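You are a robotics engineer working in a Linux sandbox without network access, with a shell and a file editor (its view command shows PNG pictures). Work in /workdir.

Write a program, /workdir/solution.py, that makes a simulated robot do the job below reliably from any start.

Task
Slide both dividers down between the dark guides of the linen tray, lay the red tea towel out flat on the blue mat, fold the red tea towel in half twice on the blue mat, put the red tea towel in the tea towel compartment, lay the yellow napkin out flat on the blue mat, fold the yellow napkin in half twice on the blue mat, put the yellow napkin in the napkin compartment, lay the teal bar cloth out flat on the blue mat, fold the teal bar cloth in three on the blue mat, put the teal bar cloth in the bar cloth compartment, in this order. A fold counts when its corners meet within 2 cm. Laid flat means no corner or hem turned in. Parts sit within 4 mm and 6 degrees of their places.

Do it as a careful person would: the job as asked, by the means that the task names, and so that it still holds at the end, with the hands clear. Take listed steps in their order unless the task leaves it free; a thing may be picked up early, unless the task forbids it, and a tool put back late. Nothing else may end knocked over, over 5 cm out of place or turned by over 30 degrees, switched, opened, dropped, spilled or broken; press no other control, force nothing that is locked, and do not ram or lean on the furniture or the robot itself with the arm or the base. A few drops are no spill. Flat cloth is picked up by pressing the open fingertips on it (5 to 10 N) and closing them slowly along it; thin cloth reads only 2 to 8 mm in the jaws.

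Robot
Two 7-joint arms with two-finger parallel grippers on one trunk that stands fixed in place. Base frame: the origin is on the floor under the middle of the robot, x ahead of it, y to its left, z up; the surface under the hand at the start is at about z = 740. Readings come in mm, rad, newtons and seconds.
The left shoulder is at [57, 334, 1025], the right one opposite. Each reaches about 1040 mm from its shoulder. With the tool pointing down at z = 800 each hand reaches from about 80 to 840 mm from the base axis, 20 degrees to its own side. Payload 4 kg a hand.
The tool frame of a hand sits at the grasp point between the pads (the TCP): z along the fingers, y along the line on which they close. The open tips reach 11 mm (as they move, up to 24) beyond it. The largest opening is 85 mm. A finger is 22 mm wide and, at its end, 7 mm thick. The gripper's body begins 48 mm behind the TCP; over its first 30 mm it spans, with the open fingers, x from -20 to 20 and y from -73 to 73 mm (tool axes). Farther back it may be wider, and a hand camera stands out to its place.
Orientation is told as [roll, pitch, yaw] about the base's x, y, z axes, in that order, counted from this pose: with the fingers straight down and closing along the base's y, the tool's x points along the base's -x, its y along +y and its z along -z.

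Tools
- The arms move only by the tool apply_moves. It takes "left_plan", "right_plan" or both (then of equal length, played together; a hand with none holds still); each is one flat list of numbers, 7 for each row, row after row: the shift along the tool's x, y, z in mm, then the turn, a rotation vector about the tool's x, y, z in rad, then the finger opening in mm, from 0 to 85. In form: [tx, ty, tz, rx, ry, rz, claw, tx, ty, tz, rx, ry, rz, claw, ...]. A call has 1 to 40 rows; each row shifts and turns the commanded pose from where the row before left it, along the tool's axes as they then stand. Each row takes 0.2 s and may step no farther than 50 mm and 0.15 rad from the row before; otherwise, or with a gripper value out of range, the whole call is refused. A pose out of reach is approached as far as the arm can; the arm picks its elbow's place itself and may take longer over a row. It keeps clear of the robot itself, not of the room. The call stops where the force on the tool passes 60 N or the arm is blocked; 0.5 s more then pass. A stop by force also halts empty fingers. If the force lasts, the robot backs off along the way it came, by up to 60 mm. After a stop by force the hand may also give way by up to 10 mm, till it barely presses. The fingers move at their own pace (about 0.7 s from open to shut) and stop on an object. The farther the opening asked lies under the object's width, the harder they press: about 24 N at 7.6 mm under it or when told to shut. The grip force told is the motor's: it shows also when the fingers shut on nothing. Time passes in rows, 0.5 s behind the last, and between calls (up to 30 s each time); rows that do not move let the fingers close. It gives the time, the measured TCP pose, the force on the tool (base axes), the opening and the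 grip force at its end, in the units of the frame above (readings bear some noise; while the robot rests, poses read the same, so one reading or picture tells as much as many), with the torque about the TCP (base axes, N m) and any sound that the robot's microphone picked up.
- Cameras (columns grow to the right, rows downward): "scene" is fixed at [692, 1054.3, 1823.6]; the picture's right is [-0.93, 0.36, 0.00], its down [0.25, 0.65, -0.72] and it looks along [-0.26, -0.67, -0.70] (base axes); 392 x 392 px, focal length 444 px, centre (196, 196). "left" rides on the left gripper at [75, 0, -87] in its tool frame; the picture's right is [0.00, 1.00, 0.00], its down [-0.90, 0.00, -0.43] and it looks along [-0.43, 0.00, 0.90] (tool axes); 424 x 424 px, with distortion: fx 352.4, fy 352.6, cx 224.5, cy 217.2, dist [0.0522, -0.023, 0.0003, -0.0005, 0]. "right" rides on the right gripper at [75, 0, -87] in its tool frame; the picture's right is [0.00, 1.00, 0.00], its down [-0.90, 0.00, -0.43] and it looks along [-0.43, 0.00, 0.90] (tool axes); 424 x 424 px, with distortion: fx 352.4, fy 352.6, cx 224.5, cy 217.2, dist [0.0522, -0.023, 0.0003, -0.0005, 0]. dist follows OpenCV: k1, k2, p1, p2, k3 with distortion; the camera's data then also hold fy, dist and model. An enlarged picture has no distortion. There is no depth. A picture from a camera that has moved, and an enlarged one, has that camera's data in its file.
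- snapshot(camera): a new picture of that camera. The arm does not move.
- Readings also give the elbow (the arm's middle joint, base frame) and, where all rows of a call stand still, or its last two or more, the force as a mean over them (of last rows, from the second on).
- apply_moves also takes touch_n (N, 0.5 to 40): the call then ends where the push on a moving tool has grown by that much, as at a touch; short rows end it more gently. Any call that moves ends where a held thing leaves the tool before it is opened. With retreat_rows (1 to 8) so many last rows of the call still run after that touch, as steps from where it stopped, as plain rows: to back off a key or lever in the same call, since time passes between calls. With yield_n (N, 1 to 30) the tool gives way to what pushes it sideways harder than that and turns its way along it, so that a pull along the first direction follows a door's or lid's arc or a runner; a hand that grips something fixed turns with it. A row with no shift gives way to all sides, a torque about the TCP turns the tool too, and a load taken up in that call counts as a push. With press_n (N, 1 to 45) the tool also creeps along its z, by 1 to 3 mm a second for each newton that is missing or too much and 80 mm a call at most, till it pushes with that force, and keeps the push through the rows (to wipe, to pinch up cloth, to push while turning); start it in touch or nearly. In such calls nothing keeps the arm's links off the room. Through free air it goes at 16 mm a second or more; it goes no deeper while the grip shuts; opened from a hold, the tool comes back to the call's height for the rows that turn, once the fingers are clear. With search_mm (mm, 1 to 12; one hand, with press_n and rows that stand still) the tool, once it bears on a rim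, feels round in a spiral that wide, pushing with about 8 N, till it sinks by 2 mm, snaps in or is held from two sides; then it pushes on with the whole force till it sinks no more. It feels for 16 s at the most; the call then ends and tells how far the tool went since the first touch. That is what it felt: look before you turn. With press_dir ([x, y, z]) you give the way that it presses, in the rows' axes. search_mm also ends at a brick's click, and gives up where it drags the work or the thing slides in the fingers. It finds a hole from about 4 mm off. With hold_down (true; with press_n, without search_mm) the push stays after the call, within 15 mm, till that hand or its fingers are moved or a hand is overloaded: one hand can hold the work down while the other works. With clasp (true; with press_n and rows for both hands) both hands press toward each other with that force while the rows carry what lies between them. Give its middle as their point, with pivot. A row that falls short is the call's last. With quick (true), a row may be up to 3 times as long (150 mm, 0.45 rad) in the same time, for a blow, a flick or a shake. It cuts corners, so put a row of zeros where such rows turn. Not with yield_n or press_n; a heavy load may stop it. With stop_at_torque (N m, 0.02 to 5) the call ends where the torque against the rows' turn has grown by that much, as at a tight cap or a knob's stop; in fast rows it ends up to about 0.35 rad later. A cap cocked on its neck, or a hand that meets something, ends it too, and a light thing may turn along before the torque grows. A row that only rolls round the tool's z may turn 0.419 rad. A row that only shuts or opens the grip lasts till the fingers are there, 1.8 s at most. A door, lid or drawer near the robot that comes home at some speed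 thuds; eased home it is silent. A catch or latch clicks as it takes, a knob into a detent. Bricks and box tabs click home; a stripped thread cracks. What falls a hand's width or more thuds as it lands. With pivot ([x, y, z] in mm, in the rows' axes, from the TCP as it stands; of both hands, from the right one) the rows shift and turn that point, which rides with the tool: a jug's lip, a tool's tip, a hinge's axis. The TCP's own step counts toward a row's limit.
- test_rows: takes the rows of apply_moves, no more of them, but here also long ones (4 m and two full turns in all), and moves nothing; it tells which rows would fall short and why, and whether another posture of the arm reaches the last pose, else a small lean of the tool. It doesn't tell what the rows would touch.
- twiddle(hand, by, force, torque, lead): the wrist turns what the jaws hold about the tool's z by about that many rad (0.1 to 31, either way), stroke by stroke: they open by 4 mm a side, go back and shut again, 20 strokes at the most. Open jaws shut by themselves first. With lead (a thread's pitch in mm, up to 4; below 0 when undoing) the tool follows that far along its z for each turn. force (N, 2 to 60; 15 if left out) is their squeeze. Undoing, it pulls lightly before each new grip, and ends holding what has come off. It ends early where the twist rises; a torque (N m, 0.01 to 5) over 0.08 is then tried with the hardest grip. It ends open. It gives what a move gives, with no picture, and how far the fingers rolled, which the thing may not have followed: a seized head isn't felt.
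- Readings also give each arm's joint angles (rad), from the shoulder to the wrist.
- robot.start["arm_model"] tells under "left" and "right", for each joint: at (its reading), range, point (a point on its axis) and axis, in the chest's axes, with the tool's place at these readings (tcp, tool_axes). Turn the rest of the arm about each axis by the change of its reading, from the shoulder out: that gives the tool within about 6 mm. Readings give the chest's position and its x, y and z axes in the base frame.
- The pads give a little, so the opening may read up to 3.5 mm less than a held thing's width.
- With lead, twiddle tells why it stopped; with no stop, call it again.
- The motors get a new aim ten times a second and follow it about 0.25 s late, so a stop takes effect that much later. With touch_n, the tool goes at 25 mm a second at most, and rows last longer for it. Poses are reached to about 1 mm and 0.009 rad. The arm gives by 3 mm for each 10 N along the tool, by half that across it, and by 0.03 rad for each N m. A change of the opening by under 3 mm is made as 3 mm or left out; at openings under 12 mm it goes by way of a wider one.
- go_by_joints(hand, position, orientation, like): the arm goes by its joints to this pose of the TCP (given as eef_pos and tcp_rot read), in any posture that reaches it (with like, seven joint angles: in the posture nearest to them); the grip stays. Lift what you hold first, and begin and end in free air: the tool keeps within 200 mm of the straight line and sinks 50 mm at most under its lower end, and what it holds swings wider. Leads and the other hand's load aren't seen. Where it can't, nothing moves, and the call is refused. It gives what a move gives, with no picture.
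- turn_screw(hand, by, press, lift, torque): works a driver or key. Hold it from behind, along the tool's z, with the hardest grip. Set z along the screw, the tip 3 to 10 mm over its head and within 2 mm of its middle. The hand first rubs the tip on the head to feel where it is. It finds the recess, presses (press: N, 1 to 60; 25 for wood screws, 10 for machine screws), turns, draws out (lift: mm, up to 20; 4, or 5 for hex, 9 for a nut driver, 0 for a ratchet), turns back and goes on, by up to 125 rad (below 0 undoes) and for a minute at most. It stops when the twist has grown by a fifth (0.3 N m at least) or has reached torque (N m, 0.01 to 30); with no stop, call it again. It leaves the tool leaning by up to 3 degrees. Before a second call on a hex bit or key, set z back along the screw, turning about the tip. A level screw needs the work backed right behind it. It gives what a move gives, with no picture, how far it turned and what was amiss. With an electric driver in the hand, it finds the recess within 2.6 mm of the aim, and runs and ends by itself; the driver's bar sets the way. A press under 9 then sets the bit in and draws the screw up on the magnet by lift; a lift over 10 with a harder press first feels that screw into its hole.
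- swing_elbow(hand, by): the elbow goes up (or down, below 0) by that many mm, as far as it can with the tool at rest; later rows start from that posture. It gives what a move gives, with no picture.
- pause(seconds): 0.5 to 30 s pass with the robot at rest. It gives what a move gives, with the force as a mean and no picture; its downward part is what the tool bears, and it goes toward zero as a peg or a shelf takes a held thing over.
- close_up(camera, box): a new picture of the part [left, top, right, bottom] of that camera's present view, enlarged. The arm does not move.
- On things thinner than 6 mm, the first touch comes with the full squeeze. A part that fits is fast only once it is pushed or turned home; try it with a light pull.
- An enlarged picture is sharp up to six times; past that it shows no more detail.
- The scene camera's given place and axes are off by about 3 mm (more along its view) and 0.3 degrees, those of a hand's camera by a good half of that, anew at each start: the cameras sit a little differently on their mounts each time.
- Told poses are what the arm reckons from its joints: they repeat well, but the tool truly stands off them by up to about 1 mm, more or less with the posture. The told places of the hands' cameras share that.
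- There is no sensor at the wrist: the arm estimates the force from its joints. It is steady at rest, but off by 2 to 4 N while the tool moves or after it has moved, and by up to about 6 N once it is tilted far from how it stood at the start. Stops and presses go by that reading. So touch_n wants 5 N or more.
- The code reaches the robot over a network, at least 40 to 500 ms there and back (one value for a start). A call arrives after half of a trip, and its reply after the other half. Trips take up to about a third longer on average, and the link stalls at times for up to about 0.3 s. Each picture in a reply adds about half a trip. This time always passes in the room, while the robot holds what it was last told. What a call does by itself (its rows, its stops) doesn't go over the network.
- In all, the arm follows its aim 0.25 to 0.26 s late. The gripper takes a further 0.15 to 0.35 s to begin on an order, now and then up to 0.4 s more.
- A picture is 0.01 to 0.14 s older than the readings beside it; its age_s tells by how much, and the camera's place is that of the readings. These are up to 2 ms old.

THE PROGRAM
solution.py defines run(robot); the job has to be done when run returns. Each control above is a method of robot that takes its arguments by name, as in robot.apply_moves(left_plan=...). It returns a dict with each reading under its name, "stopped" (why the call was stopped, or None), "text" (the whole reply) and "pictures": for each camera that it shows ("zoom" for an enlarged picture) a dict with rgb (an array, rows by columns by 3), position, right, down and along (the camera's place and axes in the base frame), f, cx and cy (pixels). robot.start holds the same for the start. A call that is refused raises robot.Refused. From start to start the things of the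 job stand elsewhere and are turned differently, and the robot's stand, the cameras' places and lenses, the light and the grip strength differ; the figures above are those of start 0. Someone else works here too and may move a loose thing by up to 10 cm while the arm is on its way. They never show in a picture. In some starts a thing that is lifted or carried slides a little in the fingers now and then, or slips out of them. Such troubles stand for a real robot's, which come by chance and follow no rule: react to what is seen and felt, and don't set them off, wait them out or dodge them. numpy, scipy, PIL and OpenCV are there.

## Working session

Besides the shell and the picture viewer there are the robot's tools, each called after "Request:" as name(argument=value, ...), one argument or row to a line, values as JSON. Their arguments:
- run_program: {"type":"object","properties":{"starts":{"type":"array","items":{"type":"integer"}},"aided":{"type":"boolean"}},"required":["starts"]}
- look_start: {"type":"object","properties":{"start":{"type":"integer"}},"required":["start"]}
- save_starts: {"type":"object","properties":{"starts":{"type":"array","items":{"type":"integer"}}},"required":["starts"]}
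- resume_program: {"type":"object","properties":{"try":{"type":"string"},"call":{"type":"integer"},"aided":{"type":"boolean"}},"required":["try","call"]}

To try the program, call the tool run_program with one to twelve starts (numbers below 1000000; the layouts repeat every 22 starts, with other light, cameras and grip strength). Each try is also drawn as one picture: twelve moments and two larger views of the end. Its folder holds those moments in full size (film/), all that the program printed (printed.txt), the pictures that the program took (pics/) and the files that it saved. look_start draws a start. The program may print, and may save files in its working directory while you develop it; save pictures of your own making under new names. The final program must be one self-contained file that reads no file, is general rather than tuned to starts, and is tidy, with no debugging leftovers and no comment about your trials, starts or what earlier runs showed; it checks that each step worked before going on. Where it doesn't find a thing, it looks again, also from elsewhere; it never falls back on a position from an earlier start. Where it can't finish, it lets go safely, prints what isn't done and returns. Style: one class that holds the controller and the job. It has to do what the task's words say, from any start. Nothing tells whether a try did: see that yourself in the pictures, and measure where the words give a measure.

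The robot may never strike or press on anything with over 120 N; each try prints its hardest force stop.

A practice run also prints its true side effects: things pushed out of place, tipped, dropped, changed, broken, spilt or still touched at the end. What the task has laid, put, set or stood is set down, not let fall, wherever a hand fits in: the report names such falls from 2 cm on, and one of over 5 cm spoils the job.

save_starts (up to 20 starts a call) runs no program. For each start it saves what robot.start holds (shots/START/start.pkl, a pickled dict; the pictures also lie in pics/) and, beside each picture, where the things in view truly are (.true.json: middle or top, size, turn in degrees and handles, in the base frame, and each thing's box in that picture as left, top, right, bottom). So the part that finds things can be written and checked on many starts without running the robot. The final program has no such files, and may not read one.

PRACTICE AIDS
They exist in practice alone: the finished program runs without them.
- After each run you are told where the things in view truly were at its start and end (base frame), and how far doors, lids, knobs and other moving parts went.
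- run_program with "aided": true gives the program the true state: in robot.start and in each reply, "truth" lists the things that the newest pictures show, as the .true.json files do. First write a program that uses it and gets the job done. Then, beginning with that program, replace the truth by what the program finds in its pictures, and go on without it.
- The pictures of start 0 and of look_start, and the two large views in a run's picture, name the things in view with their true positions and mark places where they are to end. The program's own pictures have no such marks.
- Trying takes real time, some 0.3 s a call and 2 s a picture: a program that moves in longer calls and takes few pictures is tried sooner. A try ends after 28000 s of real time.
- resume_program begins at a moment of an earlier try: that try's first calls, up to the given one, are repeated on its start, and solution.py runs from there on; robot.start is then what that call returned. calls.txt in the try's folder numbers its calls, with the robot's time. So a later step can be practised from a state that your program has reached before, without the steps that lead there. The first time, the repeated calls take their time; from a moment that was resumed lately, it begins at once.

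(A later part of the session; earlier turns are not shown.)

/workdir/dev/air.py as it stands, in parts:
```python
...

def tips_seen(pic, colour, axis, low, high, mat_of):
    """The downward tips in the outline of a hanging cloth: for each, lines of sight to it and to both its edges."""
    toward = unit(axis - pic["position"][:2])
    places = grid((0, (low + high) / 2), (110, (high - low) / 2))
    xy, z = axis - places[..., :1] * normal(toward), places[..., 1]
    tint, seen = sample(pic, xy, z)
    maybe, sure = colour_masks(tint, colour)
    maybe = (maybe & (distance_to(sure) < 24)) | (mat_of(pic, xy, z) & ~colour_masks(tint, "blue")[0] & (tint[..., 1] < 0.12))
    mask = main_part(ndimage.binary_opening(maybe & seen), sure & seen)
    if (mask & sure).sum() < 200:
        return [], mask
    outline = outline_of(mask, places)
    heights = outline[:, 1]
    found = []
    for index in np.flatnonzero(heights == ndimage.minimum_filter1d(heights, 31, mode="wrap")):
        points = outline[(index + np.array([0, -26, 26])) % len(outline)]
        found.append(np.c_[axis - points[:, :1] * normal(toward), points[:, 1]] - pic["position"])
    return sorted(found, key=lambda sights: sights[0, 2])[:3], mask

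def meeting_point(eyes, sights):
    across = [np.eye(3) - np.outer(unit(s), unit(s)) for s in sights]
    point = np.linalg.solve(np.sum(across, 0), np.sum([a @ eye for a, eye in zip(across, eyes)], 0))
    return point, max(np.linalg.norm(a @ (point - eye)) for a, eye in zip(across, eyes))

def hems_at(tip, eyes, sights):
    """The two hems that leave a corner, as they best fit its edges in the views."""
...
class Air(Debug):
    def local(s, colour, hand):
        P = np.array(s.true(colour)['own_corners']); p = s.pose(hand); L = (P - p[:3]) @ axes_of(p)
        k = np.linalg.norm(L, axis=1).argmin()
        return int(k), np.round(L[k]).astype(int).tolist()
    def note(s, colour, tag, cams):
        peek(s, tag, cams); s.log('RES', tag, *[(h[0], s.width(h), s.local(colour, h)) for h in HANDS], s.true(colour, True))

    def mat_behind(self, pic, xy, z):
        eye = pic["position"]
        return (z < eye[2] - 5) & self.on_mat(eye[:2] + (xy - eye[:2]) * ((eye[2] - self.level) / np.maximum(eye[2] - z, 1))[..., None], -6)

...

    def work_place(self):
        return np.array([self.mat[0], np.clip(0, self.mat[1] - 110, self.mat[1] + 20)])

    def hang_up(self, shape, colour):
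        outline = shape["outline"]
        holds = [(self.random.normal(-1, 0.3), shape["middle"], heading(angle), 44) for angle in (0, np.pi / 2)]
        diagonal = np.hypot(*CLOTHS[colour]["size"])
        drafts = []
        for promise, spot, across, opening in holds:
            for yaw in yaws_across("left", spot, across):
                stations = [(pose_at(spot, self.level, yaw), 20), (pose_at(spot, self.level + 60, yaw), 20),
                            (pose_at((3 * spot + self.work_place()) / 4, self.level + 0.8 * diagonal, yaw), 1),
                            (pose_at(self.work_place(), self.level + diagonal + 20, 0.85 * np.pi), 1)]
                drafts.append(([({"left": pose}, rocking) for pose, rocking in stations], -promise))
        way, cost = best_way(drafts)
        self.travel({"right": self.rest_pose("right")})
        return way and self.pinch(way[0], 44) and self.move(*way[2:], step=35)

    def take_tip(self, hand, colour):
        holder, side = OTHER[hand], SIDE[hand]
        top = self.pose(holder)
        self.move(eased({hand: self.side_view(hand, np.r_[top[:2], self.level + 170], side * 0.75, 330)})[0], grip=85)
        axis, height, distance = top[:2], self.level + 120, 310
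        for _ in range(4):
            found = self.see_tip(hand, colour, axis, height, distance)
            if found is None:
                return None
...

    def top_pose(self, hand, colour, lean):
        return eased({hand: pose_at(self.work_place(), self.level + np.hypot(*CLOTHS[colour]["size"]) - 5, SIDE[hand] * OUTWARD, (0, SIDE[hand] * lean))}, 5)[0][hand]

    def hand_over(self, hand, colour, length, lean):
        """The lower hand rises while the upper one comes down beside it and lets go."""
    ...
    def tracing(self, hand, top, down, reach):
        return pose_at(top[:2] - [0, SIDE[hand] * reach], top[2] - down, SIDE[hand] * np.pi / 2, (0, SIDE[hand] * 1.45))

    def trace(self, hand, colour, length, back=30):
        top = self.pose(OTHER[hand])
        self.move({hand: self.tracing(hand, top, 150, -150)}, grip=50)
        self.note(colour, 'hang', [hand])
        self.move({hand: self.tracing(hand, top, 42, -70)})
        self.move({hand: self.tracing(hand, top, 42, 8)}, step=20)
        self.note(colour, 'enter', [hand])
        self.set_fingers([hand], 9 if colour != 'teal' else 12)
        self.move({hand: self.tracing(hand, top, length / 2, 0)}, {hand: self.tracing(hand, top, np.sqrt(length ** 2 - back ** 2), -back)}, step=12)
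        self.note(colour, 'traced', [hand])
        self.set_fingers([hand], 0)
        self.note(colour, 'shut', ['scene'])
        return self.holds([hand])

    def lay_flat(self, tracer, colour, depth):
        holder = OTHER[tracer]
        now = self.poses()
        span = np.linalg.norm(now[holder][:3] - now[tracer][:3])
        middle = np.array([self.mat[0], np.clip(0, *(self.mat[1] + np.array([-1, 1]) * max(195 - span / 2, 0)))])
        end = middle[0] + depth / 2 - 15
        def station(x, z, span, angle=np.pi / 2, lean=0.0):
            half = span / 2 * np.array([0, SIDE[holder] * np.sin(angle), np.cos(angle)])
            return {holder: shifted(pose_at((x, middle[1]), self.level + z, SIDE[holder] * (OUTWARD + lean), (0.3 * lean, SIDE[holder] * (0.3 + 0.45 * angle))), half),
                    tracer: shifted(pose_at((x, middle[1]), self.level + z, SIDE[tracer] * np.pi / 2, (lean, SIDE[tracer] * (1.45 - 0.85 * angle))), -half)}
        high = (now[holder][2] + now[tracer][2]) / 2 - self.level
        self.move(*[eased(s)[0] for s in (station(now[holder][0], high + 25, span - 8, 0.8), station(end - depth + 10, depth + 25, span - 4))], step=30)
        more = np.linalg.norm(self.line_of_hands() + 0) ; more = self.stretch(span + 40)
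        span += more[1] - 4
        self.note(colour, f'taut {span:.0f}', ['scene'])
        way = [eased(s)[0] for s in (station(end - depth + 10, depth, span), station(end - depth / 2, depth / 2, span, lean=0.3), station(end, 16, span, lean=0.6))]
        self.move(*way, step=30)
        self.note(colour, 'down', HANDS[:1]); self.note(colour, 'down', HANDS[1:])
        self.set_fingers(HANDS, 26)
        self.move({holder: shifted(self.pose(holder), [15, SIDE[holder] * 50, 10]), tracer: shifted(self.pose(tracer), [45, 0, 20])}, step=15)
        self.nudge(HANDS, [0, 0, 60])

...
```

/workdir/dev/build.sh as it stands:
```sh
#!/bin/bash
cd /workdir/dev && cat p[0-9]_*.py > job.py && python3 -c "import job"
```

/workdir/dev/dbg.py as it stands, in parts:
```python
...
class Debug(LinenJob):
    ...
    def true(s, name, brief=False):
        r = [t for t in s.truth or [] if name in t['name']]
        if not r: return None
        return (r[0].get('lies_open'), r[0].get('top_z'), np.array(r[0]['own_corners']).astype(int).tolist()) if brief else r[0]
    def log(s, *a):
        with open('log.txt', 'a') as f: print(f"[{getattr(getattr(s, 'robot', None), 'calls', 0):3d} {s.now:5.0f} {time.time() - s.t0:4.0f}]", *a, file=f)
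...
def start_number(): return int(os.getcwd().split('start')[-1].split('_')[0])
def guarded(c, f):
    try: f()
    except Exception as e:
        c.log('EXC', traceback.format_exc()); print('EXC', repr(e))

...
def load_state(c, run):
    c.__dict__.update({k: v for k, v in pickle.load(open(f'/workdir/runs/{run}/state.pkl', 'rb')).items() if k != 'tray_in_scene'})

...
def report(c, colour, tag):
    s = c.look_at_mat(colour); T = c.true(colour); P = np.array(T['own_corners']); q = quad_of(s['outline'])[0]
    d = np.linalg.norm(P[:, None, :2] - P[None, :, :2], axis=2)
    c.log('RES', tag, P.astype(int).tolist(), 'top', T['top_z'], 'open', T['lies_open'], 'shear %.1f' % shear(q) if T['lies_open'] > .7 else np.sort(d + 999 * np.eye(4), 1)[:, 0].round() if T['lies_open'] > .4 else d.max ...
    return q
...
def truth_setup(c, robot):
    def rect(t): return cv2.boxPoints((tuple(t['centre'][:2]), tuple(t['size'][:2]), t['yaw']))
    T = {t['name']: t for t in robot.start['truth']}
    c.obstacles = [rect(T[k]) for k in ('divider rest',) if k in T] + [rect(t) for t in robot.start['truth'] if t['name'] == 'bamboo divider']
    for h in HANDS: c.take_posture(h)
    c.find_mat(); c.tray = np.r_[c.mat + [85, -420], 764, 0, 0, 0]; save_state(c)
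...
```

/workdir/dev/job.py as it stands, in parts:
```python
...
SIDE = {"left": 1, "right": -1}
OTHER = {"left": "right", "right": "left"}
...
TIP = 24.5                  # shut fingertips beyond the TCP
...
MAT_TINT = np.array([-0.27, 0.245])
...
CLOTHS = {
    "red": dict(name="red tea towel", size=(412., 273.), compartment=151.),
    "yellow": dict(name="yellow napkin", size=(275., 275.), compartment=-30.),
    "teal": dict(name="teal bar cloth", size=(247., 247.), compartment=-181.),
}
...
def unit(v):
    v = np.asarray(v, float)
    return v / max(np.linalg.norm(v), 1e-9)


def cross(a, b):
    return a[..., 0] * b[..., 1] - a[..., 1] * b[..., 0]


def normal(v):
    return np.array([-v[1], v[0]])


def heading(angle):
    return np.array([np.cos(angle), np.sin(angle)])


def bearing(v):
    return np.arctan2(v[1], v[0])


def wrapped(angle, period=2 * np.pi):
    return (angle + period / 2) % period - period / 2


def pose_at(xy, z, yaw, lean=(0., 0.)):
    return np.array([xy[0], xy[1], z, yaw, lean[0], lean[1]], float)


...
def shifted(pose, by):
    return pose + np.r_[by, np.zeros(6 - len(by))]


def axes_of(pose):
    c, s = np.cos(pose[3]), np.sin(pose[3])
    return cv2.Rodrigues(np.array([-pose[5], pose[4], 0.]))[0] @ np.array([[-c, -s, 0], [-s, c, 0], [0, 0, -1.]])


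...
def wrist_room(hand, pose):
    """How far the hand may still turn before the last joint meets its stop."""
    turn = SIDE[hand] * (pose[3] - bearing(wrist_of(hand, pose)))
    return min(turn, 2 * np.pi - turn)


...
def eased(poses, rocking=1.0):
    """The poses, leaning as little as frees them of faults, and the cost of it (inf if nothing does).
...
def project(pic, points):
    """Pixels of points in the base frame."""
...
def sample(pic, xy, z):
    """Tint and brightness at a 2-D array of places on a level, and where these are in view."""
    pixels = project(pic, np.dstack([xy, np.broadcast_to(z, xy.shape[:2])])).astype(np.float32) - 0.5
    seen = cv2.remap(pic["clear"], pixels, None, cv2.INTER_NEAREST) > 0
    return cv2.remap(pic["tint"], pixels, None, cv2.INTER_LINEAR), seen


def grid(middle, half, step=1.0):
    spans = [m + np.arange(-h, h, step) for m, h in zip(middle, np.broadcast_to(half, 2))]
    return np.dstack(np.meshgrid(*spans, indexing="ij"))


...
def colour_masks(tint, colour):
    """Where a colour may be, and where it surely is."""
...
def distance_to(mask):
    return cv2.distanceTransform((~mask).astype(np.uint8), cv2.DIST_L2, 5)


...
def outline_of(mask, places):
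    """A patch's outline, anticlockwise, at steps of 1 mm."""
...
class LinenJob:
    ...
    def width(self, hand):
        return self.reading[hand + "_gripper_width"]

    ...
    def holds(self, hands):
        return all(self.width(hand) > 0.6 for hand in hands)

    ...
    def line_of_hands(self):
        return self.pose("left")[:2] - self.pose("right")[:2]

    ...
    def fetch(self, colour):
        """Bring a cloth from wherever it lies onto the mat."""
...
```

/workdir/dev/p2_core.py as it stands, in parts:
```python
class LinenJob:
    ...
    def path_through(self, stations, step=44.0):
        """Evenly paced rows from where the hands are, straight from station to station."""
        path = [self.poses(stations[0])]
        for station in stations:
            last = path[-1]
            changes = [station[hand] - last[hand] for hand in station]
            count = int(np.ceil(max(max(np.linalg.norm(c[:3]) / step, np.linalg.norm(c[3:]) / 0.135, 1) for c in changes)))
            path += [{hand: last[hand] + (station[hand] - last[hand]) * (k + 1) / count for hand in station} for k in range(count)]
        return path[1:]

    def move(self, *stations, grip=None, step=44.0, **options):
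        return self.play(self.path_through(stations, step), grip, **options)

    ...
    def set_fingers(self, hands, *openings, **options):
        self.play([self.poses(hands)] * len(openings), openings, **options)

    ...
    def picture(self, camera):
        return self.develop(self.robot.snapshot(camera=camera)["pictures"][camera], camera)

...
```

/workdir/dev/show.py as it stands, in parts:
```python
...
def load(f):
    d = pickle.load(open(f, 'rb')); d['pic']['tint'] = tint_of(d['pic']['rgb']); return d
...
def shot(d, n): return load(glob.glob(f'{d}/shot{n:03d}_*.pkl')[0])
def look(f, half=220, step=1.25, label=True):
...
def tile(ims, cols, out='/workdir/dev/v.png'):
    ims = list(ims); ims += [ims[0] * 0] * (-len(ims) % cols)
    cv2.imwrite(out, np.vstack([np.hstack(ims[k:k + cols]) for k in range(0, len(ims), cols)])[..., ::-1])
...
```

```bash
cd /workdir; for r in runs/049_*; do echo == $r; grep -E "RES|turn|EXC|stopp|REFUS|< pinch" $r/log.txt | cut -c1-250; done; grep -A0 "apply 3 " runs/049_start36/log.txt | tail -3; tail -12 runs/049_start37/log.txt | cut -c1-200
```

```text
== runs/049_start34
[ 33    73  102] < pinch True
[ 34    78  122] RES hung 34
[ 41    90  151] RES tip [ 434.   78. 1018.] miss 2.3 err [  8. -16.  -4.] z [1022. 1032. 1068. 1071.] hems [[-0.6, -0.31, 0.73], [0.65, -0.73, 0.22]] misfit 0.19
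[ 41    90  151] turn 1.799741165739274 True
[ 49   103  184] RES tip [453. -71. 839.] miss 0.8 err [ 98. -41.  12.] z [827. 840. 878. 881.] hems [[0.78, 0.46, 0.43], [-0.56, 0.2, 0.81]] misfit 0.03
[ 49   103  184] turn -1.8595716420588158 False
[ 57   115  223] RES tip [466.  30. 816.] miss 2.3 err [ 34. -61.   2.] z [814. 825. 865. 869.] hems [[0.43, 0.16, 0.89], [-0.45, -0.82, 0.36]] misfit 0.05
[ 57   115  223] turn -2.5087302004377445 True
[ 65   128  257] RES tip [490. -62. 820.] miss 3.1 err [-5.  7. -5.] z [825. 834. 878. 883.] hems [[-0.88, 0.08, 0.46], [0.47, 0.11, 0.88]] misfit 0.41
[ 65   128  257] turn 1.455002237077501 False
[ 67   134  272] RES no tip
== runs/049_start35
[ 26    69   56]     . apply 6 {'touch_n': 7} l[747  59 780] w44.0 F[-1.3  0.1  3.2] j[ 0.3  1.3 -0.5  0.5  0.5  1.3 -0.5] stopped in row 6 (left hand): the force on the tool changed by as much as was asked; the commanded pose now lies on the row's l
[ 28    76   82] < pinch True
[ 29    80   98] RES hung 29
[ 36    89  134] RES tip [ 471.  -66. 1018.] miss 16.7 err [16. 58.  4.] z [1014. 1022. 1042. 1113.] hems [[0.56, 0.29, 0.77], [-0.69, -0.36, 0.63]] misfit 0.08
[ 36    89  134] turn 0.9965485471872029 False
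[ 44   103  175] RES tip [489. -89. 820.] miss 0.3 err [ 0. -1.  1.] z [819. 829. 850. 920.] hems [[-0.64, 0.45, 0.63], [0.61, -0.21, 0.77]] misfit 0.01
[ 44   103  175] turn -1.1774515507048373 True
[ 52   116  226] RES tip [ 454. -134.  832.] miss 0.6 err [1. 1. 1.] z [831. 832. 858. 926.] hems [[0.24, 0.86, 0.45], [0.18, -0.49, 0.85]] misfit 0.04
[ 52   116  226] turn -0.04873093528429351 True
[ 55   125  264] RES at tip ('l', 10.4, (2, [57, 25, 1])) ('r', 50.4, (1, [-20, -7, -17])) (0.22, 956.0, [[523, -72, 858], [453, -135, 831], [472, -126, 926], [444, -12, 833]])
[ 57   128  278] RES tip shut ('l', 10.4, (2, [57, 25, 1])) ('r', 3.2, (1, [-21, 0, -16])) (0.21, 956.0, [[522, -73, 858], [460, -135, 830], [471, -126, 927], [444, -12, 832]])
[ 59   132  296] RES over ('l', 10.4, (2, [37, 41, -17])) ('r', 2.8, (1, [-21, 0, -16])) (0.22, 1084.0, [[516, -44, 946], [438, -132, 1050], [444, -73, 1055], [447, 4, 902]])
[ 63   144  326] RES top 63 (np.float64(0.6157602678130272), np.float64(97.89941928692579))
[ 65   145  330] RES hang ('l', 50.4, (0, [16, 30, 108])) ('r', 2.8, (1, [-21, 0, -17])) (0.17, 1112.0, [[410, -30, 938], [440, -63, 1112], [402, -51, 869], [461, -155, 785]])
[ 68   150  341] RES enter ('l', 50.4, (1, [66, 0, -24])) ('r', 2.8, (1, [-21, 0, -17])) (0.17, 1112.0, [[420, -27, 939], [440, -63, 1112], [411, -46, 868], [456, -159, 786]])
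[ 71   157  356] RES traced ('l', 12.4, (2, [-20, 8, 3])) ('r', 2.8, (1, [-21, 0, -17])) (0.16, 1112.0, [[433, -27, 938], [440, -63, 1112], [432, -41, 867], [449, -159, 786]])
[ 73   159  361] RES shut ('l', 0.0, (2, [-18, 24, 4])) ('r', 2.8, (1, [-21, 0, -17])) (0.17, 1112.0, [[420, -27, 939], [440, -63, 1112], [415, -43, 869], [459, -162, 787]])
[ 73   159  361] RES no trace
== runs/049_start36
[ 28    68   81] < pinch True
[ 29    74  101] RES hung 29
[ 36    82  125] RES no tip
== runs/049_start37
[ 28    74   88] < pinch True
[ 29    79  105] RES hung 29
[ 36    86  129] RES tip [ 460.  -83. 1018.] miss 1.5 err [-2.  0.  0.] z [1018. 1043. 1081. 1110.] hems [[-0.89, 0.1, 0.45], [0.39, -0.36, 0.85]] misfit 0.02
[ 36    86  129] turn -1.3181719703413006 True
[ 44    96  162] RES tip [374. -94. 847.] miss 3.4 err [-65.  -0.  22.] z [825. 846. 891. 910.] hems [[0.38, 0.91, 0.18], [0.06, -0.22, 0.97]] misfit 0.04
[ 44    96  162] turn 0.18137041369584517 True
[ 45    96  162] REFUSED apply_moves row 1 steps farther than a row can; nothing moved
[ 45    96  162] EXC Traceback (most recent call last):
    return self.play(self.path_through(stations, step), grip, **options)
== runs/049_start38
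[ 28    62   52]     . apply 6 {'touch_n': 7} l[738 160 777] w44.5 F[0.3 0.7 3. ] j[ 0.1  1.3 -0.8  0.6  0.8  1.4  1.1] stopped in row 6 (left hand): the force on the tool changed by as much as was asked; the commanded pose now lies on the row's line
[ 30    67   72] < pinch True
[ 31    72   87] RES hung 31
[ 38    79  114] RES tip [465. -24. 928.] miss 1.3 err [-3. -0. -1.] z [ 929.  991. 1018. 1070.] hems [[-0.92, 0.17, 0.34], [0.23, -0.48, 0.85]] misfit 0.02
[ 38    79  114] turn -1.1527312343671483 True
[ 46    89  140] RES tip [425. -11. 815.] miss 0.4 err [-4.  2.  0.] z [815. 886. 916. 965.] hems [[0.3, 0.73, 0.61], [-0.54, -0.4, 0.74]] misfit 0.02
[ 46    89  140] turn 0.5442694976499647 True
[ 54    98  162] RES tip [465.  -0. 755.] miss 1.5 err [-2.  2. -2.] z [757. 816. 895. 971.] hems [[0.5, 0.44, 0.74], [-0.78, -0.14, 0.61]] misfit 0.01
[ 54    98  162] turn 1.0488275967244407 False
[ 62   108  185] RES tip [448.  35. 831.] miss 10.5 err [-6.  7.  3.] z [ 828.  887.  965. 1044.] hems [[-0.11, 0.38, 0.92], [-0.1, -0.92, 0.37]] misfit 0.09
[ 62   108  185] turn -0.10238102571447527 False
[ 64   111  191] RES no tip
== runs/049_start39
[ 33    74   73] < pinch True
[ 34    80   97] RES hung 34
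[ 41    88  130] RES no tip
    self.reading = self.robot.apply_moves(**plans, **options)
                   ~~~~~~~~~~~~~~~~~~~~~~^^^^^^^^^^^^^^^^^^^^
  File "/workdir/dev/dbg.py", line 21, in call
    try: r = f(**kw)
             ~^^^^^^
           ~~~~~~~~~~~~^^
Refused: row 1 steps farther than a row can; nothing moved
```

```bash
cd /workdir; cat > dev/views.py <<'E'
import sys; sys.path.insert(0,'/workdir/dev')
from show import *
import re
from air import tips_seen, Air
def views(run, colour, first=0, last=99):
    ims=[]
    class R: start={}; Refused=Exception
    c=Air(R())
    for l in [l for l in open(f'/workdir/runs/{run}/log.txt') if '] view ' in l][first:last]:
        m=re.search(r'view (\d+) (\S+) (\d+) \[(.*?)\] (\S+)',l); d=shot(f'/workdir/runs/{run}',int(m[1])); pic=d['pic']; c.mat=d['mat']; c.level=d['level']
        axis=np.array(m[4].split(),float); h=float(m[5])
        tips,mask=tips_seen(pic,colour,axis,c.level+3,h+180,c.mat_behind)
        im=np.clip(pic['rgb']*1.5,0,255).astype(np.uint8).copy()
        for t in tips:
            u=project(pic,pic['position']+t).astype(int)
            for k in (1,2): cv2.line(im,tuple(map(int,u[0])),tuple(map(int,u[k])),(0,255,0),1)
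        for p in [t for t in d['truth'] if colour in t['name']][0]['own_corners']: cv2.circle(im,tuple(map(int,project(pic,np.array(p)))),4,(255,0,255),1)
        ims.append(cv2.resize(im[::-1,::-1][40:400,32:392],(300,300),interpolation=cv2.INTER_AREA))
    return ims
if __name__=='__main__':
    ims=[]
    for a in sys.argv[2:]:
        r,col,f,l=a.split(':'); ims+=views(r,col,int(f),int(l))
    tile(ims,int(sys.argv[1]))
E
python3 dev/views.py 6 049_start34:yellow:0:6 049_start37:yellow:0:3 049_start36:red:0:3 049_start35:teal:0:6 049_start38:teal:0:6
```

```text
(no output)
```

View /workdir/dev/v.png

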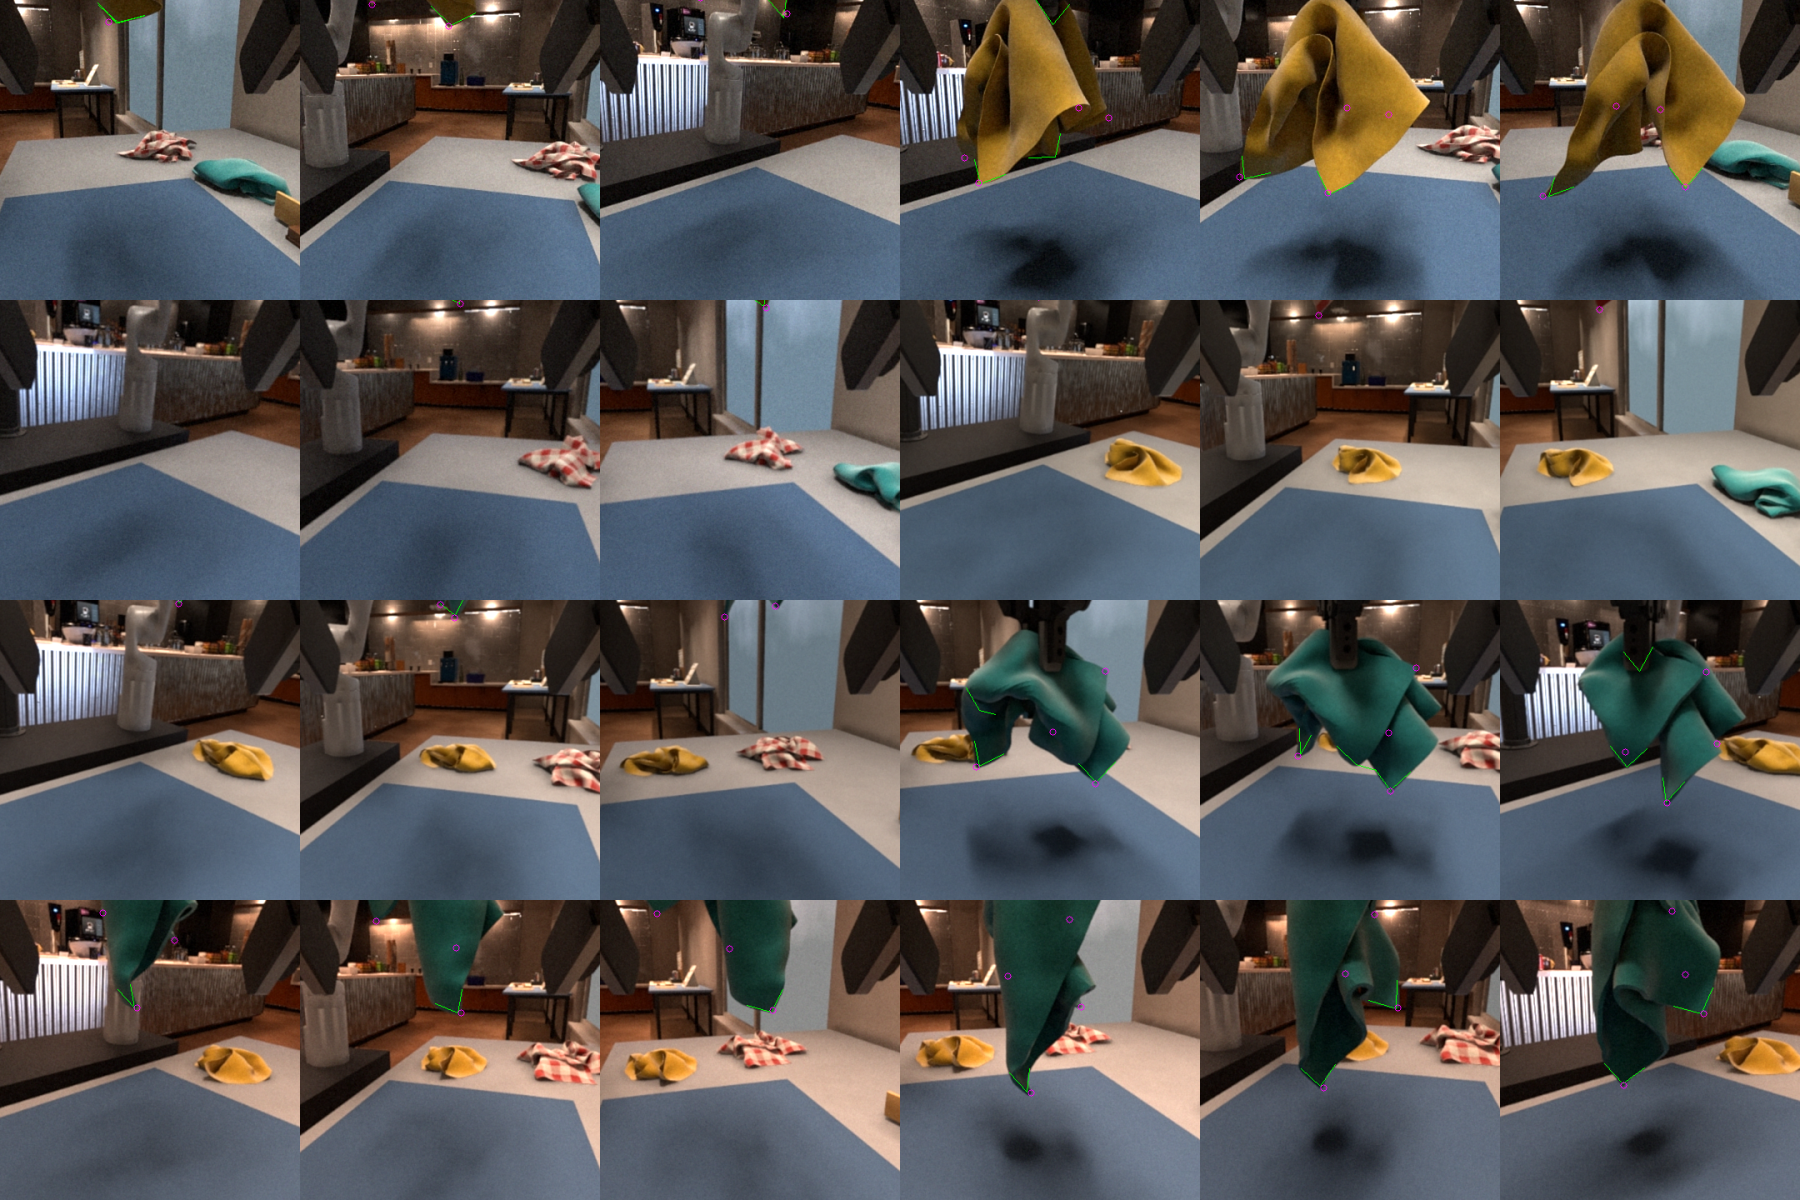

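```bash
cd /workdir
python3 - <<'P'
s=open('dev/p2_core.py').read()
old=s[s.index("            changes = [station[hand] - last[hand] for hand in station]"):s.index("            path += [{hand: last[hand]")]
new='''            count = 1
            for hand, pose in station.items():
                change, twist = pose - last[hand], 1 + 0.17 * max(pose[4:] @ pose[4:], last[hand][4:] @ last[hand][4:])
                count = max(count, int(np.ceil(max(np.linalg.norm(change[:3]) / step, twist * np.linalg.norm(change[3:]) / 0.135))))
'''
s=s.replace(old,new); open('dev/p2_core.py','w').write(s)

s=open('dev/air.py').read()
a=s.index("def tips_seen"); b=s.index("def meeting_point")
s=s[:a]+'''def tips_seen(pic, colour, axis, level, behind):
    """The downward tips in the outline of a hanging cloth: for each, lines of sight to it and to both its edges."""
    toward = unit(axis - pic["position"][:2])
    places = grid((0, level + 60), (160, 120))
    xy, z = axis - places[..., :1] * normal(toward), places[..., 1]
    tint, seen = sample(pic, xy, z)
    maybe, sure = colour_masks(tint, colour)
    on_mat, on_table = behind(pic, xy, z)
    seen &= on_table
    maybe = (maybe & (distance_to(sure) < 24)) | (on_mat & (tint[..., :2] @ MAT_TINT < 0.4 * MAT_TINT @ MAT_TINT))
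    labels, count = ndimage.label(ndimage.binary_opening(maybe & seen))
    inner, found = ndimage.binary_erosion(seen, iterations=3), []
    for label in np.flatnonzero(np.bincount(labels[sure])[1:] > 40) + 1:
        outline = outline_of(labels == label, places)
        heights = outline[:, 1]
        for index in np.flatnonzero(heights == ndimage.minimum_filter1d(heights, 31, mode="wrap")):
            points = outline[(index + np.array([0, -26, 26])) % len(outline)]
            if inner[tuple(np.round(points[0] - places[0, 0]).astype(int))] and cross(points[2] - points[0], points[1] - points[0]) > -60:
                found.append(np.c_[axis - points[:, :1] * normal(toward), points[:, 1]] - pic["position"])
    return sorted(found, key=lambda sights: sights[0, 2])[:5]

'''+s[b:]
a=s.index("    def mat_behind"); b=s.index("    def work_place")
s=s[:a]+'''    def behind(self, pic, xy, z):
        """Whether the mat, and whether the table, is what a camera sees behind places in the air."""
        eye = pic["position"]
        feet = eye[:2] + (xy - eye[:2]) * ((eye[2] - self.level) / np.maximum(eye[2] - z, 1))[..., None]
        return self.on_mat(feet, -6), np.linalg.norm(feet - xy, axis=-1) < 750

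    def side_view(self, hand, axis, azimuth, distance=290, dip=0.42):
        out = heading(azimuth)
        pose = pose_at(axis, self.level + 75, azimuth + SIDE[hand] * np.pi, (np.pi / 2 - dip - 0.38) * out)
        return eased({hand: shifted(pose, distance * np.r_[np.cos(dip) * out, np.sin(dip)] - axes_of(pose) @ [75, 0, -87 - TIP])})[0]

    def tips_from(self, hand, colour, axis, azimuth):
        self.move(self.side_view(hand, axis, azimuth), grip=85)
        pic = self.picture(hand)
        tips = tips_seen(pic, colour, axis, self.level, self.behind)
        self.log('view', self.nshot, azimuth, len(tips), axis, 0)
        return pic["position"], tips

    def hanging_corners(self, hand, colour, axis):
        """The corners that hang out below a cloth: each one's place, its two hems, and how ill the views agree on it."""
        azimuths = sorted(SIDE[hand] * np.array([0.75, 1.3, 1.85]), key=lambda azimuth: abs(azimuth - bearing(self.pose(hand)[4:])) > 0.3)
        eyes, found = zip(*[self.tips_from(hand, colour, axis, azimuth) for azimuth in azimuths])
        corners = []
        P = np.array(self.true(colour)['own_corners'])
        for sights in itertools.product(*found):
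            tip, miss = meeting_point(eyes, [s[0] for s in sights])
            if miss < 5 and tip[2] > self.level - 5:
                hems, misfit = hems_at(tip, eyes, sights)
                corners.append((tip, hems, miss / 10 + 2 * misfit))
                k = np.linalg.norm(P - tip, axis=1).argmin()
                self.log('RES tip', tip.round(), 'miss %.1f' % miss, k, 'err', (tip - P[k]).round(), 'z', np.sort(P[:, 2]).round(), 'hems', hems.round(2).tolist(), 'misfit %.2f' % misfit)
        return corners

'''+s[b:]
a=s.index("    def take_tip"); b=s.index("    def top_pose")
s=s[:a]+'''    def turn_holder(self, holder, axis, rise, turn=0.0):
        now = self.pose(holder)
        self.move(eased({holder: pose_at(axis, now[2] + rise, now[3] + turn)})[0], step=20)
        self.set_fingers([holder], *[0] * 6)

    def take_tip(self, hand, colour):
        holder, side = OTHER[hand], SIDE[hand]
        axis = self.pose(holder)[:2]
        for _ in range(5):
            eye, tips = self.tips_from(hand, colour, axis, side * 0.75)
            rise = self.level + 65 - eye[2] - tips[0][0, 2] if tips else -90
            if abs(rise) < 30 or self.pose(holder)[2] + rise < self.level + 130:
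                break
            self.turn_holder(holder, axis, rise)
        for _ in range(6):
            corners = self.hanging_corners(hand, colour, axis)
            lowest, now, options = min([tip[2] for tip, _, _ in corners], default=0), self.pose(holder), []
            for (tip, hems, doubt), order in itertools.product(corners, (1, -1)):
                near, far = hems[::order]
                face = np.cross(near, far)
                out = unit(normal(face[:2])) * np.sign(normal(face[:2]) @ (near - far)[:2])
                cost = doubt + 0.7 * far[2] + face[2] ** 2 + (tip[2] - lowest) / 80 + max(0, (axis - tip[:2]) @ out) / 60
                for turn in wrapped(side * 1.6 - bearing(out)) + np.array([0, 2, -2]) * np.pi:
                    ready = abs(turn) < 0.45 and tip[2] > self.level + 45
                    if ready or wrist_room(holder, shifted(now, [0, 0, 0, turn])) > 0.25 and abs(turn) < 4:
                        options.append((cost + (0 if ready else 0.5 + 0.1 * abs(turn)), ready, turn, tip, near, far, out))
            if not options:
                self.turn_holder(holder, axis, 10, 0.8 * np.sign(SIDE[holder] * np.pi - now[3]))
                continue
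            cost, ready, turn, tip, near, far, out = min(options, key=lambda option: option[0])
            self.log('turn', ready, turn, cost)
            if ready:
                break
            self.turn_holder(holder, axis, self.level + 65 - tip[2], turn)
        else:
            return None
        lean, spot = 1.42, tip + 14 * near + 14 * far
        pose = pose_at(spot, spot[2], bearing(out), lean * out)
        x, y, z = axes_of(pose).T
        face = np.cross(near, far)
        pose[3] += np.clip(np.arctan((face @ x) / (face @ y)), -0.5, 0.5)
        self.move({hand: shifted(pose, [*170 * out, 70])}, {hand: shifted(pose, -70 * z)}, grip=46)
        self.move({hand: shifted(pose, 14 * z)}, step=25)
        self.note(colour, 'at tip', [hand])
        self.set_fingers([hand], 0)
        self.note(colour, 'tip shut', [hand])
        if not self.holds([hand]):
            return None
        return np.arcsin(far[2]) + np.pi / 2 - lean, np.linalg.norm(self.pose(holder)[:3] - spot)

'''+s[b:]
a=s.index("    def trace("); b=s.index("    def lay_flat")
s=s[:a]+'''    def trace(self, hand, colour, lengths):
        """Follow the hem down from the other hand's corner and take the next one; gives the hem's length."""
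        top, gap = self.pose(OTHER[hand]), 12 if colour == "teal" else 9

        def at(along, back):
            return {hand: self.tracing(hand, top, np.sqrt(along ** 2 - back ** 2), -back)}

        def enter():
            self.move({hand: self.tracing(hand, top, top[2] - self.pose(hand)[2], -130)}, grip=50)
            self.move({hand: self.tracing(hand, top, 42, -80)})
            self.move(at(43, -8), step=20)
            self.set_fingers([hand], gap)

        def slide(*stations):
            self.set_fingers([hand], gap)
            self.move(*stations, step=14)
            self.set_fingers([hand], 0)
            self.note(colour, 'slid', [hand])
            return self.holds([hand])

        self.note(colour, 'hang', [hand])
        enter()
        reached = [length for length in lengths if slide(at(length - 46, -8))]
        if not reached:
            return None
        end, back = reached[-1] - 46, -8
        if self.holds([hand]) or enter() or slide(at(end, back)):
            while back < 90 and slide(at(end - 60, back), at(end, back + 18)):
                back += 18
        for back in (back - 12, back - 30):
            enter()
            if slide(at(end - 90, min(back, 0)), at(end, max(back, -8))):
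                return reached[-1]
        return None

    def swap(self, tracer, colour):
        span = np.linalg.norm(self.pose('left')[:3] - self.pose('right')[:3])
        return self.hand_over(tracer, colour, span, 0.3)

'''+s[b:]
s=s.replace("self.level + diagonal + 20, 0.85 * np.pi)","self.level + min(diagonal, 420), 0.85 * np.pi)")
open('dev/air.py','w').write(s)
s=open('dev/views.py').read()
s=s.replace("tips,mask=tips_seen(pic,colour,axis,c.level+3,h+180,c.mat_behind)","tips=tips_seen(pic,colour,axis,c.level,c.behind)")
open('dev/views.py','w').write(s)
P
dev/build.sh; cat > solution.py <<'E'
import sys; sys.path.insert(0, '/workdir/dev')
from air import *
def run(robot):
    n = start_number(); c = Air(robot); colour = ['red', 'yellow', 'teal'][n % 3]; load_state(c, f'049_start{n}'); c.grip = dict(left=50, right=0)
    def go():
        L = c.trace('left', colour, sorted(set(CLOTHS[colour]['size'])))
        if not L: return c.log('RES no trace')
        c.log('RES traced', c.robot.calls)
        c.lay_flat('left', colour, CLOTHS[colour]['size'][1])
        report(c, colour, 'laid')
    guarded(c, go)
E
python3 dev/views.py 6 049_start34:yellow:3:9 049_start38:teal:3:9 >/dev/null && echo ok
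```

```text
ok
```

Request:
resume_program(
  try="049_start35",
  call=63,
  aided=true,
)

```text
start 35: the program ran to its end; ended at 223 s after 42 calls; force stops 0; side effects: none; picture: runs/050_start35/film.png
truly, at the start (base frame, mm): bamboo divider middle [725.0, -168.0, 766.0], turned -80.0 degrees; bamboo divider middle [774.0, -160.0, 766.0], turned -80.0 degrees; red tea towel middle [662.0, 315.0, 758.0], its own corners [[751.0, 336.0, 741.0], [758.0, 265.0, 741.0], [698.0, 208.0, 741.0], [553.0, 363.0, 750.0]], 23% lying open; blue mat top [440.0, -90.0, 742.0], turned -90.0 degrees; tea towel compartment top [676.0, -510.0, 748.0], turned -90.0 degrees; yellow napkin middle [368.0, 321.0, 756.0], its own corners [[320.0, 402.0, 741.0], [333.0, 264.0, 742.0], [401.0, 288.0, 784.0], [410.0, 398.0, 741.0]], 32% lying open; napkin compartment top [495.0, -510.0, 748.0], turned -90.0 degrees; teal bar cloth middle [751.0, 57.0, 762.0], its own corners [[815.0, 68.0, 744.0], [734.0, -24.0, 747.0], [804.0, 39.0, 770.0], [702.0, 164.0, 743.0]], 26% lying open; bar cloth compartment top [344.0, -510.0, 748.0], turned -90.0 degrees; bamboo linen tray middle [525.0, -510.0, 764.0], turned -90.0 degrees; divider rest middle [749.0, -164.0, 750.0], turned -80.0 degrees
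truly, at the end (base frame, mm): bamboo divider middle [725.0, -168.0, 766.0], turned -80.0 degrees; bamboo divider middle [774.0, -160.0, 766.0], turned -80.0 degrees; red tea towel middle [662.0, 315.0, 758.0], its own corners [[751.0, 336.0, 741.0], [758.0, 265.0, 741.0], [698.0, 208.0, 741.0], [553.0, 363.0, 750.0]], 23% lying open; blue mat top [440.0, -90.0, 742.0], turned -90.0 degrees; tea towel compartment top [676.0, -510.0, 748.0], turned -90.0 degrees; yellow napkin middle [368.0, 321.0, 756.0], its own corners [[320.0, 402.0, 741.0], [333.0, 264.0, 742.0], [401.0, 288.0, 784.0], [410.0, 398.0, 741.0]], 32% lying open; napkin compartment top [495.0, -510.0, 748.0], turned -90.0 degrees; teal bar cloth middle [461.0, -29.0, 745.0], its own corners [[354.0, -165.0, 745.0], [599.0, -132.0, 745.0], [571.0, 108.0, 745.0], [324.0, 81.0, 745.0]], 100% lying open; bar cloth compartment top [344.0, -510.0, 748.0], turned -90.0 degrees
```

```bash
cd /workdir; cat > dev/rep.sh <<'E'
#!/bin/bash
# rep.sh RUN PEEKCOLS SCALE [FIRST LAST]: peeks above, looks below
cd /workdir; r=${1:-$(ls runs | tail -1)}
grep -E "RES|PK|EXC|cost|stopp|REFUS|turn|reach" runs/$r/log.txt | sed -E 's/ \(0\.[0-9]+, [0-9.]+, \[\[.*//; s/^\[ *([0-9]+) +[0-9]+ +[0-9]+\]/\1/' | cut -c1-230
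python3 - $r ${2:-4} ${3:-0.6} ${4:-0} ${5:-99} <<'P'
import sys; sys.path.insert(0,'/workdir/dev')
from show import *
r,cols,sc=sys.argv[1],int(sys.argv[2]),float(sys.argv[3]); n=int(424*sc)
ims=[]
P=[cv2.imread(f)[...,::-1] for f in sorted(glob.glob(f'/workdir/runs/{r}/peek*.png'))][int(sys.argv[4]):int(sys.argv[5])]
for k in range(max([len(p)//424 for p in P],default=0)): ims+=[cv2.resize(p[424*k:424*k+424],(n,n),interpolation=cv2.INTER_AREA) for p in P if len(p)>424*k]
for f in sorted(glob.glob(f'/workdir/runs/{r}/look*.pkl'))[-3:]:
    red='red' in pickle.load(open(f,'rb'))['colour']
    ims.append(cv2.resize(look(f,half=240 if red else 170,step=(480 if red else 340)/n,label=False),(n,n)))
tile(ims,cols)
P
E
dev/rep.sh "" 6 0.65
```

```text
1 RES hang ('l', 50.4, (0, [16, 15, 103])) ('r', 2.8, (1, [-21, 0, -17]))
9 RES slid ('l', 2.8, (2, [-21, 0, -39])) ('r', 2.8, (1, [-21, 0, -17]))
13 RES slid ('l', 4.0, (2, [-19, 0, -24])) ('r', 2.8, (1, [-21, 0, -17]))
17 RES slid ('l', 2.4, (2, [-20, 0, -1])) ('r', 2.8, (1, [-21, 0, -17]))
21 RES slid ('l', 0.0, (2, [-19, 37, 30])) ('r', 2.8, (1, [-21, 0, -17]))
29 RES slid ('l', 2.8, (2, [-21, 0, -13])) ('r', 2.8, (1, [-21, 0, -17]))
29 RES traced 29
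31     . apply 5 {'touch_n': 5} l[ 310  101 1040] w2.8 F[-0.4 -4.9  0.1] j[-0.5  0.2 -1.4  1.8  0.2  1.2  0.7] r[ 309 -120 1028] w2.8 F[ 0.5  5.8 -0.4] j[-0.7  0.2 -0.5  2.3 -1.   1.2 -0.7] stopped in row 3 (left hand): the force 
32 RES taut 190 ('l', 2.8, (2, [-21, 0, -12])) ('r', 2.8, (1, [-22, 0, -17]))
34 RES down ('l', 2.8, (2, [-20, 0, -15])) ('r', 2.8, (1, [-20, 0, -17]))
35 RES down ('l', 2.8, (2, [-20, 0, -15])) ('r', 2.8, (1, [-20, 0, -17]))
37     . apply 4  l[592 102 790] w25.6 F[-1.2  0.2  0.8] j[ 0.2  1.5 -0.8  0.1  0.5  2.1  1.2] r[ 565 -158  778] w25.6 F[ 0.8  1.7 -1.2] j[-0.3  1.1 -0.2  1.4 -0.9  1.2 -1.4] left hand out of reach, approached as far as the arm ca
38     . apply 2  l[589 101 829] w25.6 F[-1.5  0.3  1. ] j[ 0.2  1.4 -0.3  0.2  0.   2.1  1.2] r[ 565 -158  838] w25.6 F[ 1.   0.7 -0.3] j[-0.3  1.  -0.2  1.4 -0.8  1.2 -1.5] left hand out of reach, approached as far as the arm ca
39     . apply 27  l[588 102 848] w85.2 F[-0.2 -0.5  0.6] j[ 0.2  1.4 -0.4  0.2  0.   2.1  1.2] r[ 565 -157  850] w84.8 F[ 0.5  1.4 -0.1] j[-0.3  1.  -0.2  1.4 -0.8  1.3 -1.5] left hand out of reach, approached as far as the arm c
42 RES laid [[354, -165, 745], [599, -132, 745], [571, 108, 745], [324, 81, 745]] top 749.0 open 1.0 shear 0.2
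```

View /workdir/dev/v.png

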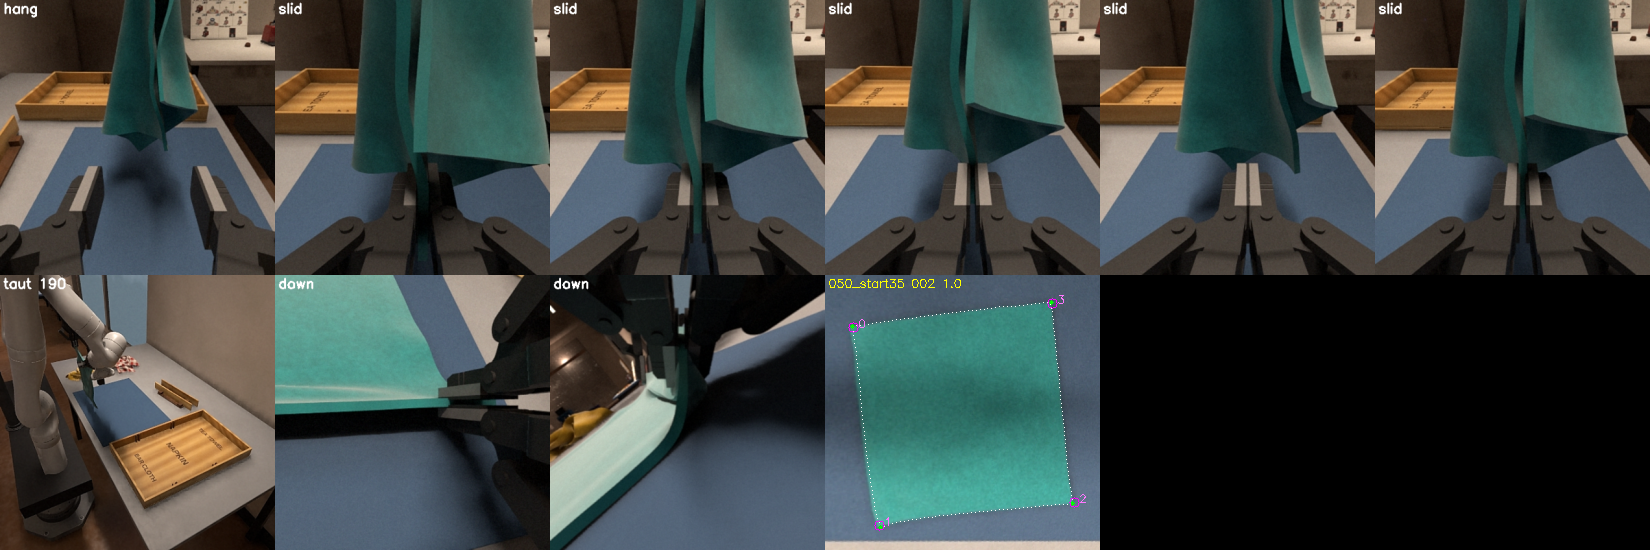

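```bash
cd /workdir
python3 - <<'P'
s=open('dev/air.py').read()
s=s.replace("for back in (back - 12, back - 30):","for back in (back - 18, back - 36):")
s=s.replace("(0.3 * lean, SIDE[holder] * (0.3 + 0.45 * angle))","(0.15 * lean, SIDE[holder] * (0.3 + 0.45 * angle))").replace("(lean, SIDE[tracer] * (1.45 - 0.85 * angle))","(0.5 * lean, SIDE[tracer] * (1.45 - 0.85 * angle))")
s=s.replace("self.move({holder: shifted(self.pose(holder), [15, SIDE[holder] * 50, 10]), tracer: shifted(self.pose(tracer), [45, 0, 20])}, step=15)",
"self.move(eased({holder: shifted(self.pose(holder), [15, SIDE[holder] * 50, 10]), tracer: shifted(self.pose(tracer), [35, 0, 20])})[0], step=15)")
s=s.replace("span += more[1] - 4","span = np.linalg.norm(more + line) - 1").replace("more = np.linalg.norm(self.line_of_hands() + 0) ; more","line = self.line_of_hands(); more")
s=s.replace("            self.note(colour, 'slid', [hand])\n","            self.robot.snapshot(camera=hand); self.log('RES slid', self.width(hand), self.local(colour, hand))\n")
s+='''
    def spread_in_air(c, colour):
        long, short = CLOTHS[colour]['size']
        if not c.fetch(colour): return c.log('RES no fetch')
        c.log('RES hung', c.robot.calls)
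        got = c.take_tip('right', colour)
        if not got: return c.log('RES no tip')
        c.hand_over('right', colour, got[1], np.clip(got[0], .3, .7))
        c.log('RES top', c.robot.calls, got)
        hand, lengths = 'left', sorted({long, short})
        for _ in range(2):
            L = c.trace(hand, colour, lengths)
            c.note(colour, 'traced', [hand])
            if not L: return c.log('RES no trace')
            c.log('RES traced', c.robot.calls, L)
            if L == long: break
            c.swap(hand, colour); hand, lengths = OTHER[hand], [long]
        c.lay_flat(hand, colour, short)
        report(c, colour, 'laid')
'''
open('dev/air.py','w').write(s)
P
cat > solution.py <<'E'
import sys; sys.path.insert(0, '/workdir/dev')
from air import *
def run(robot):
    n = start_number(); c = Air(robot); colour = ['red', 'yellow', 'red', 'yellow', 'red', 'teal'][n % 6]
    def go():
        truth_setup(c, robot); c.spread_in_air(colour)
    guarded(c, go)
E
```

```text
(no output)
```

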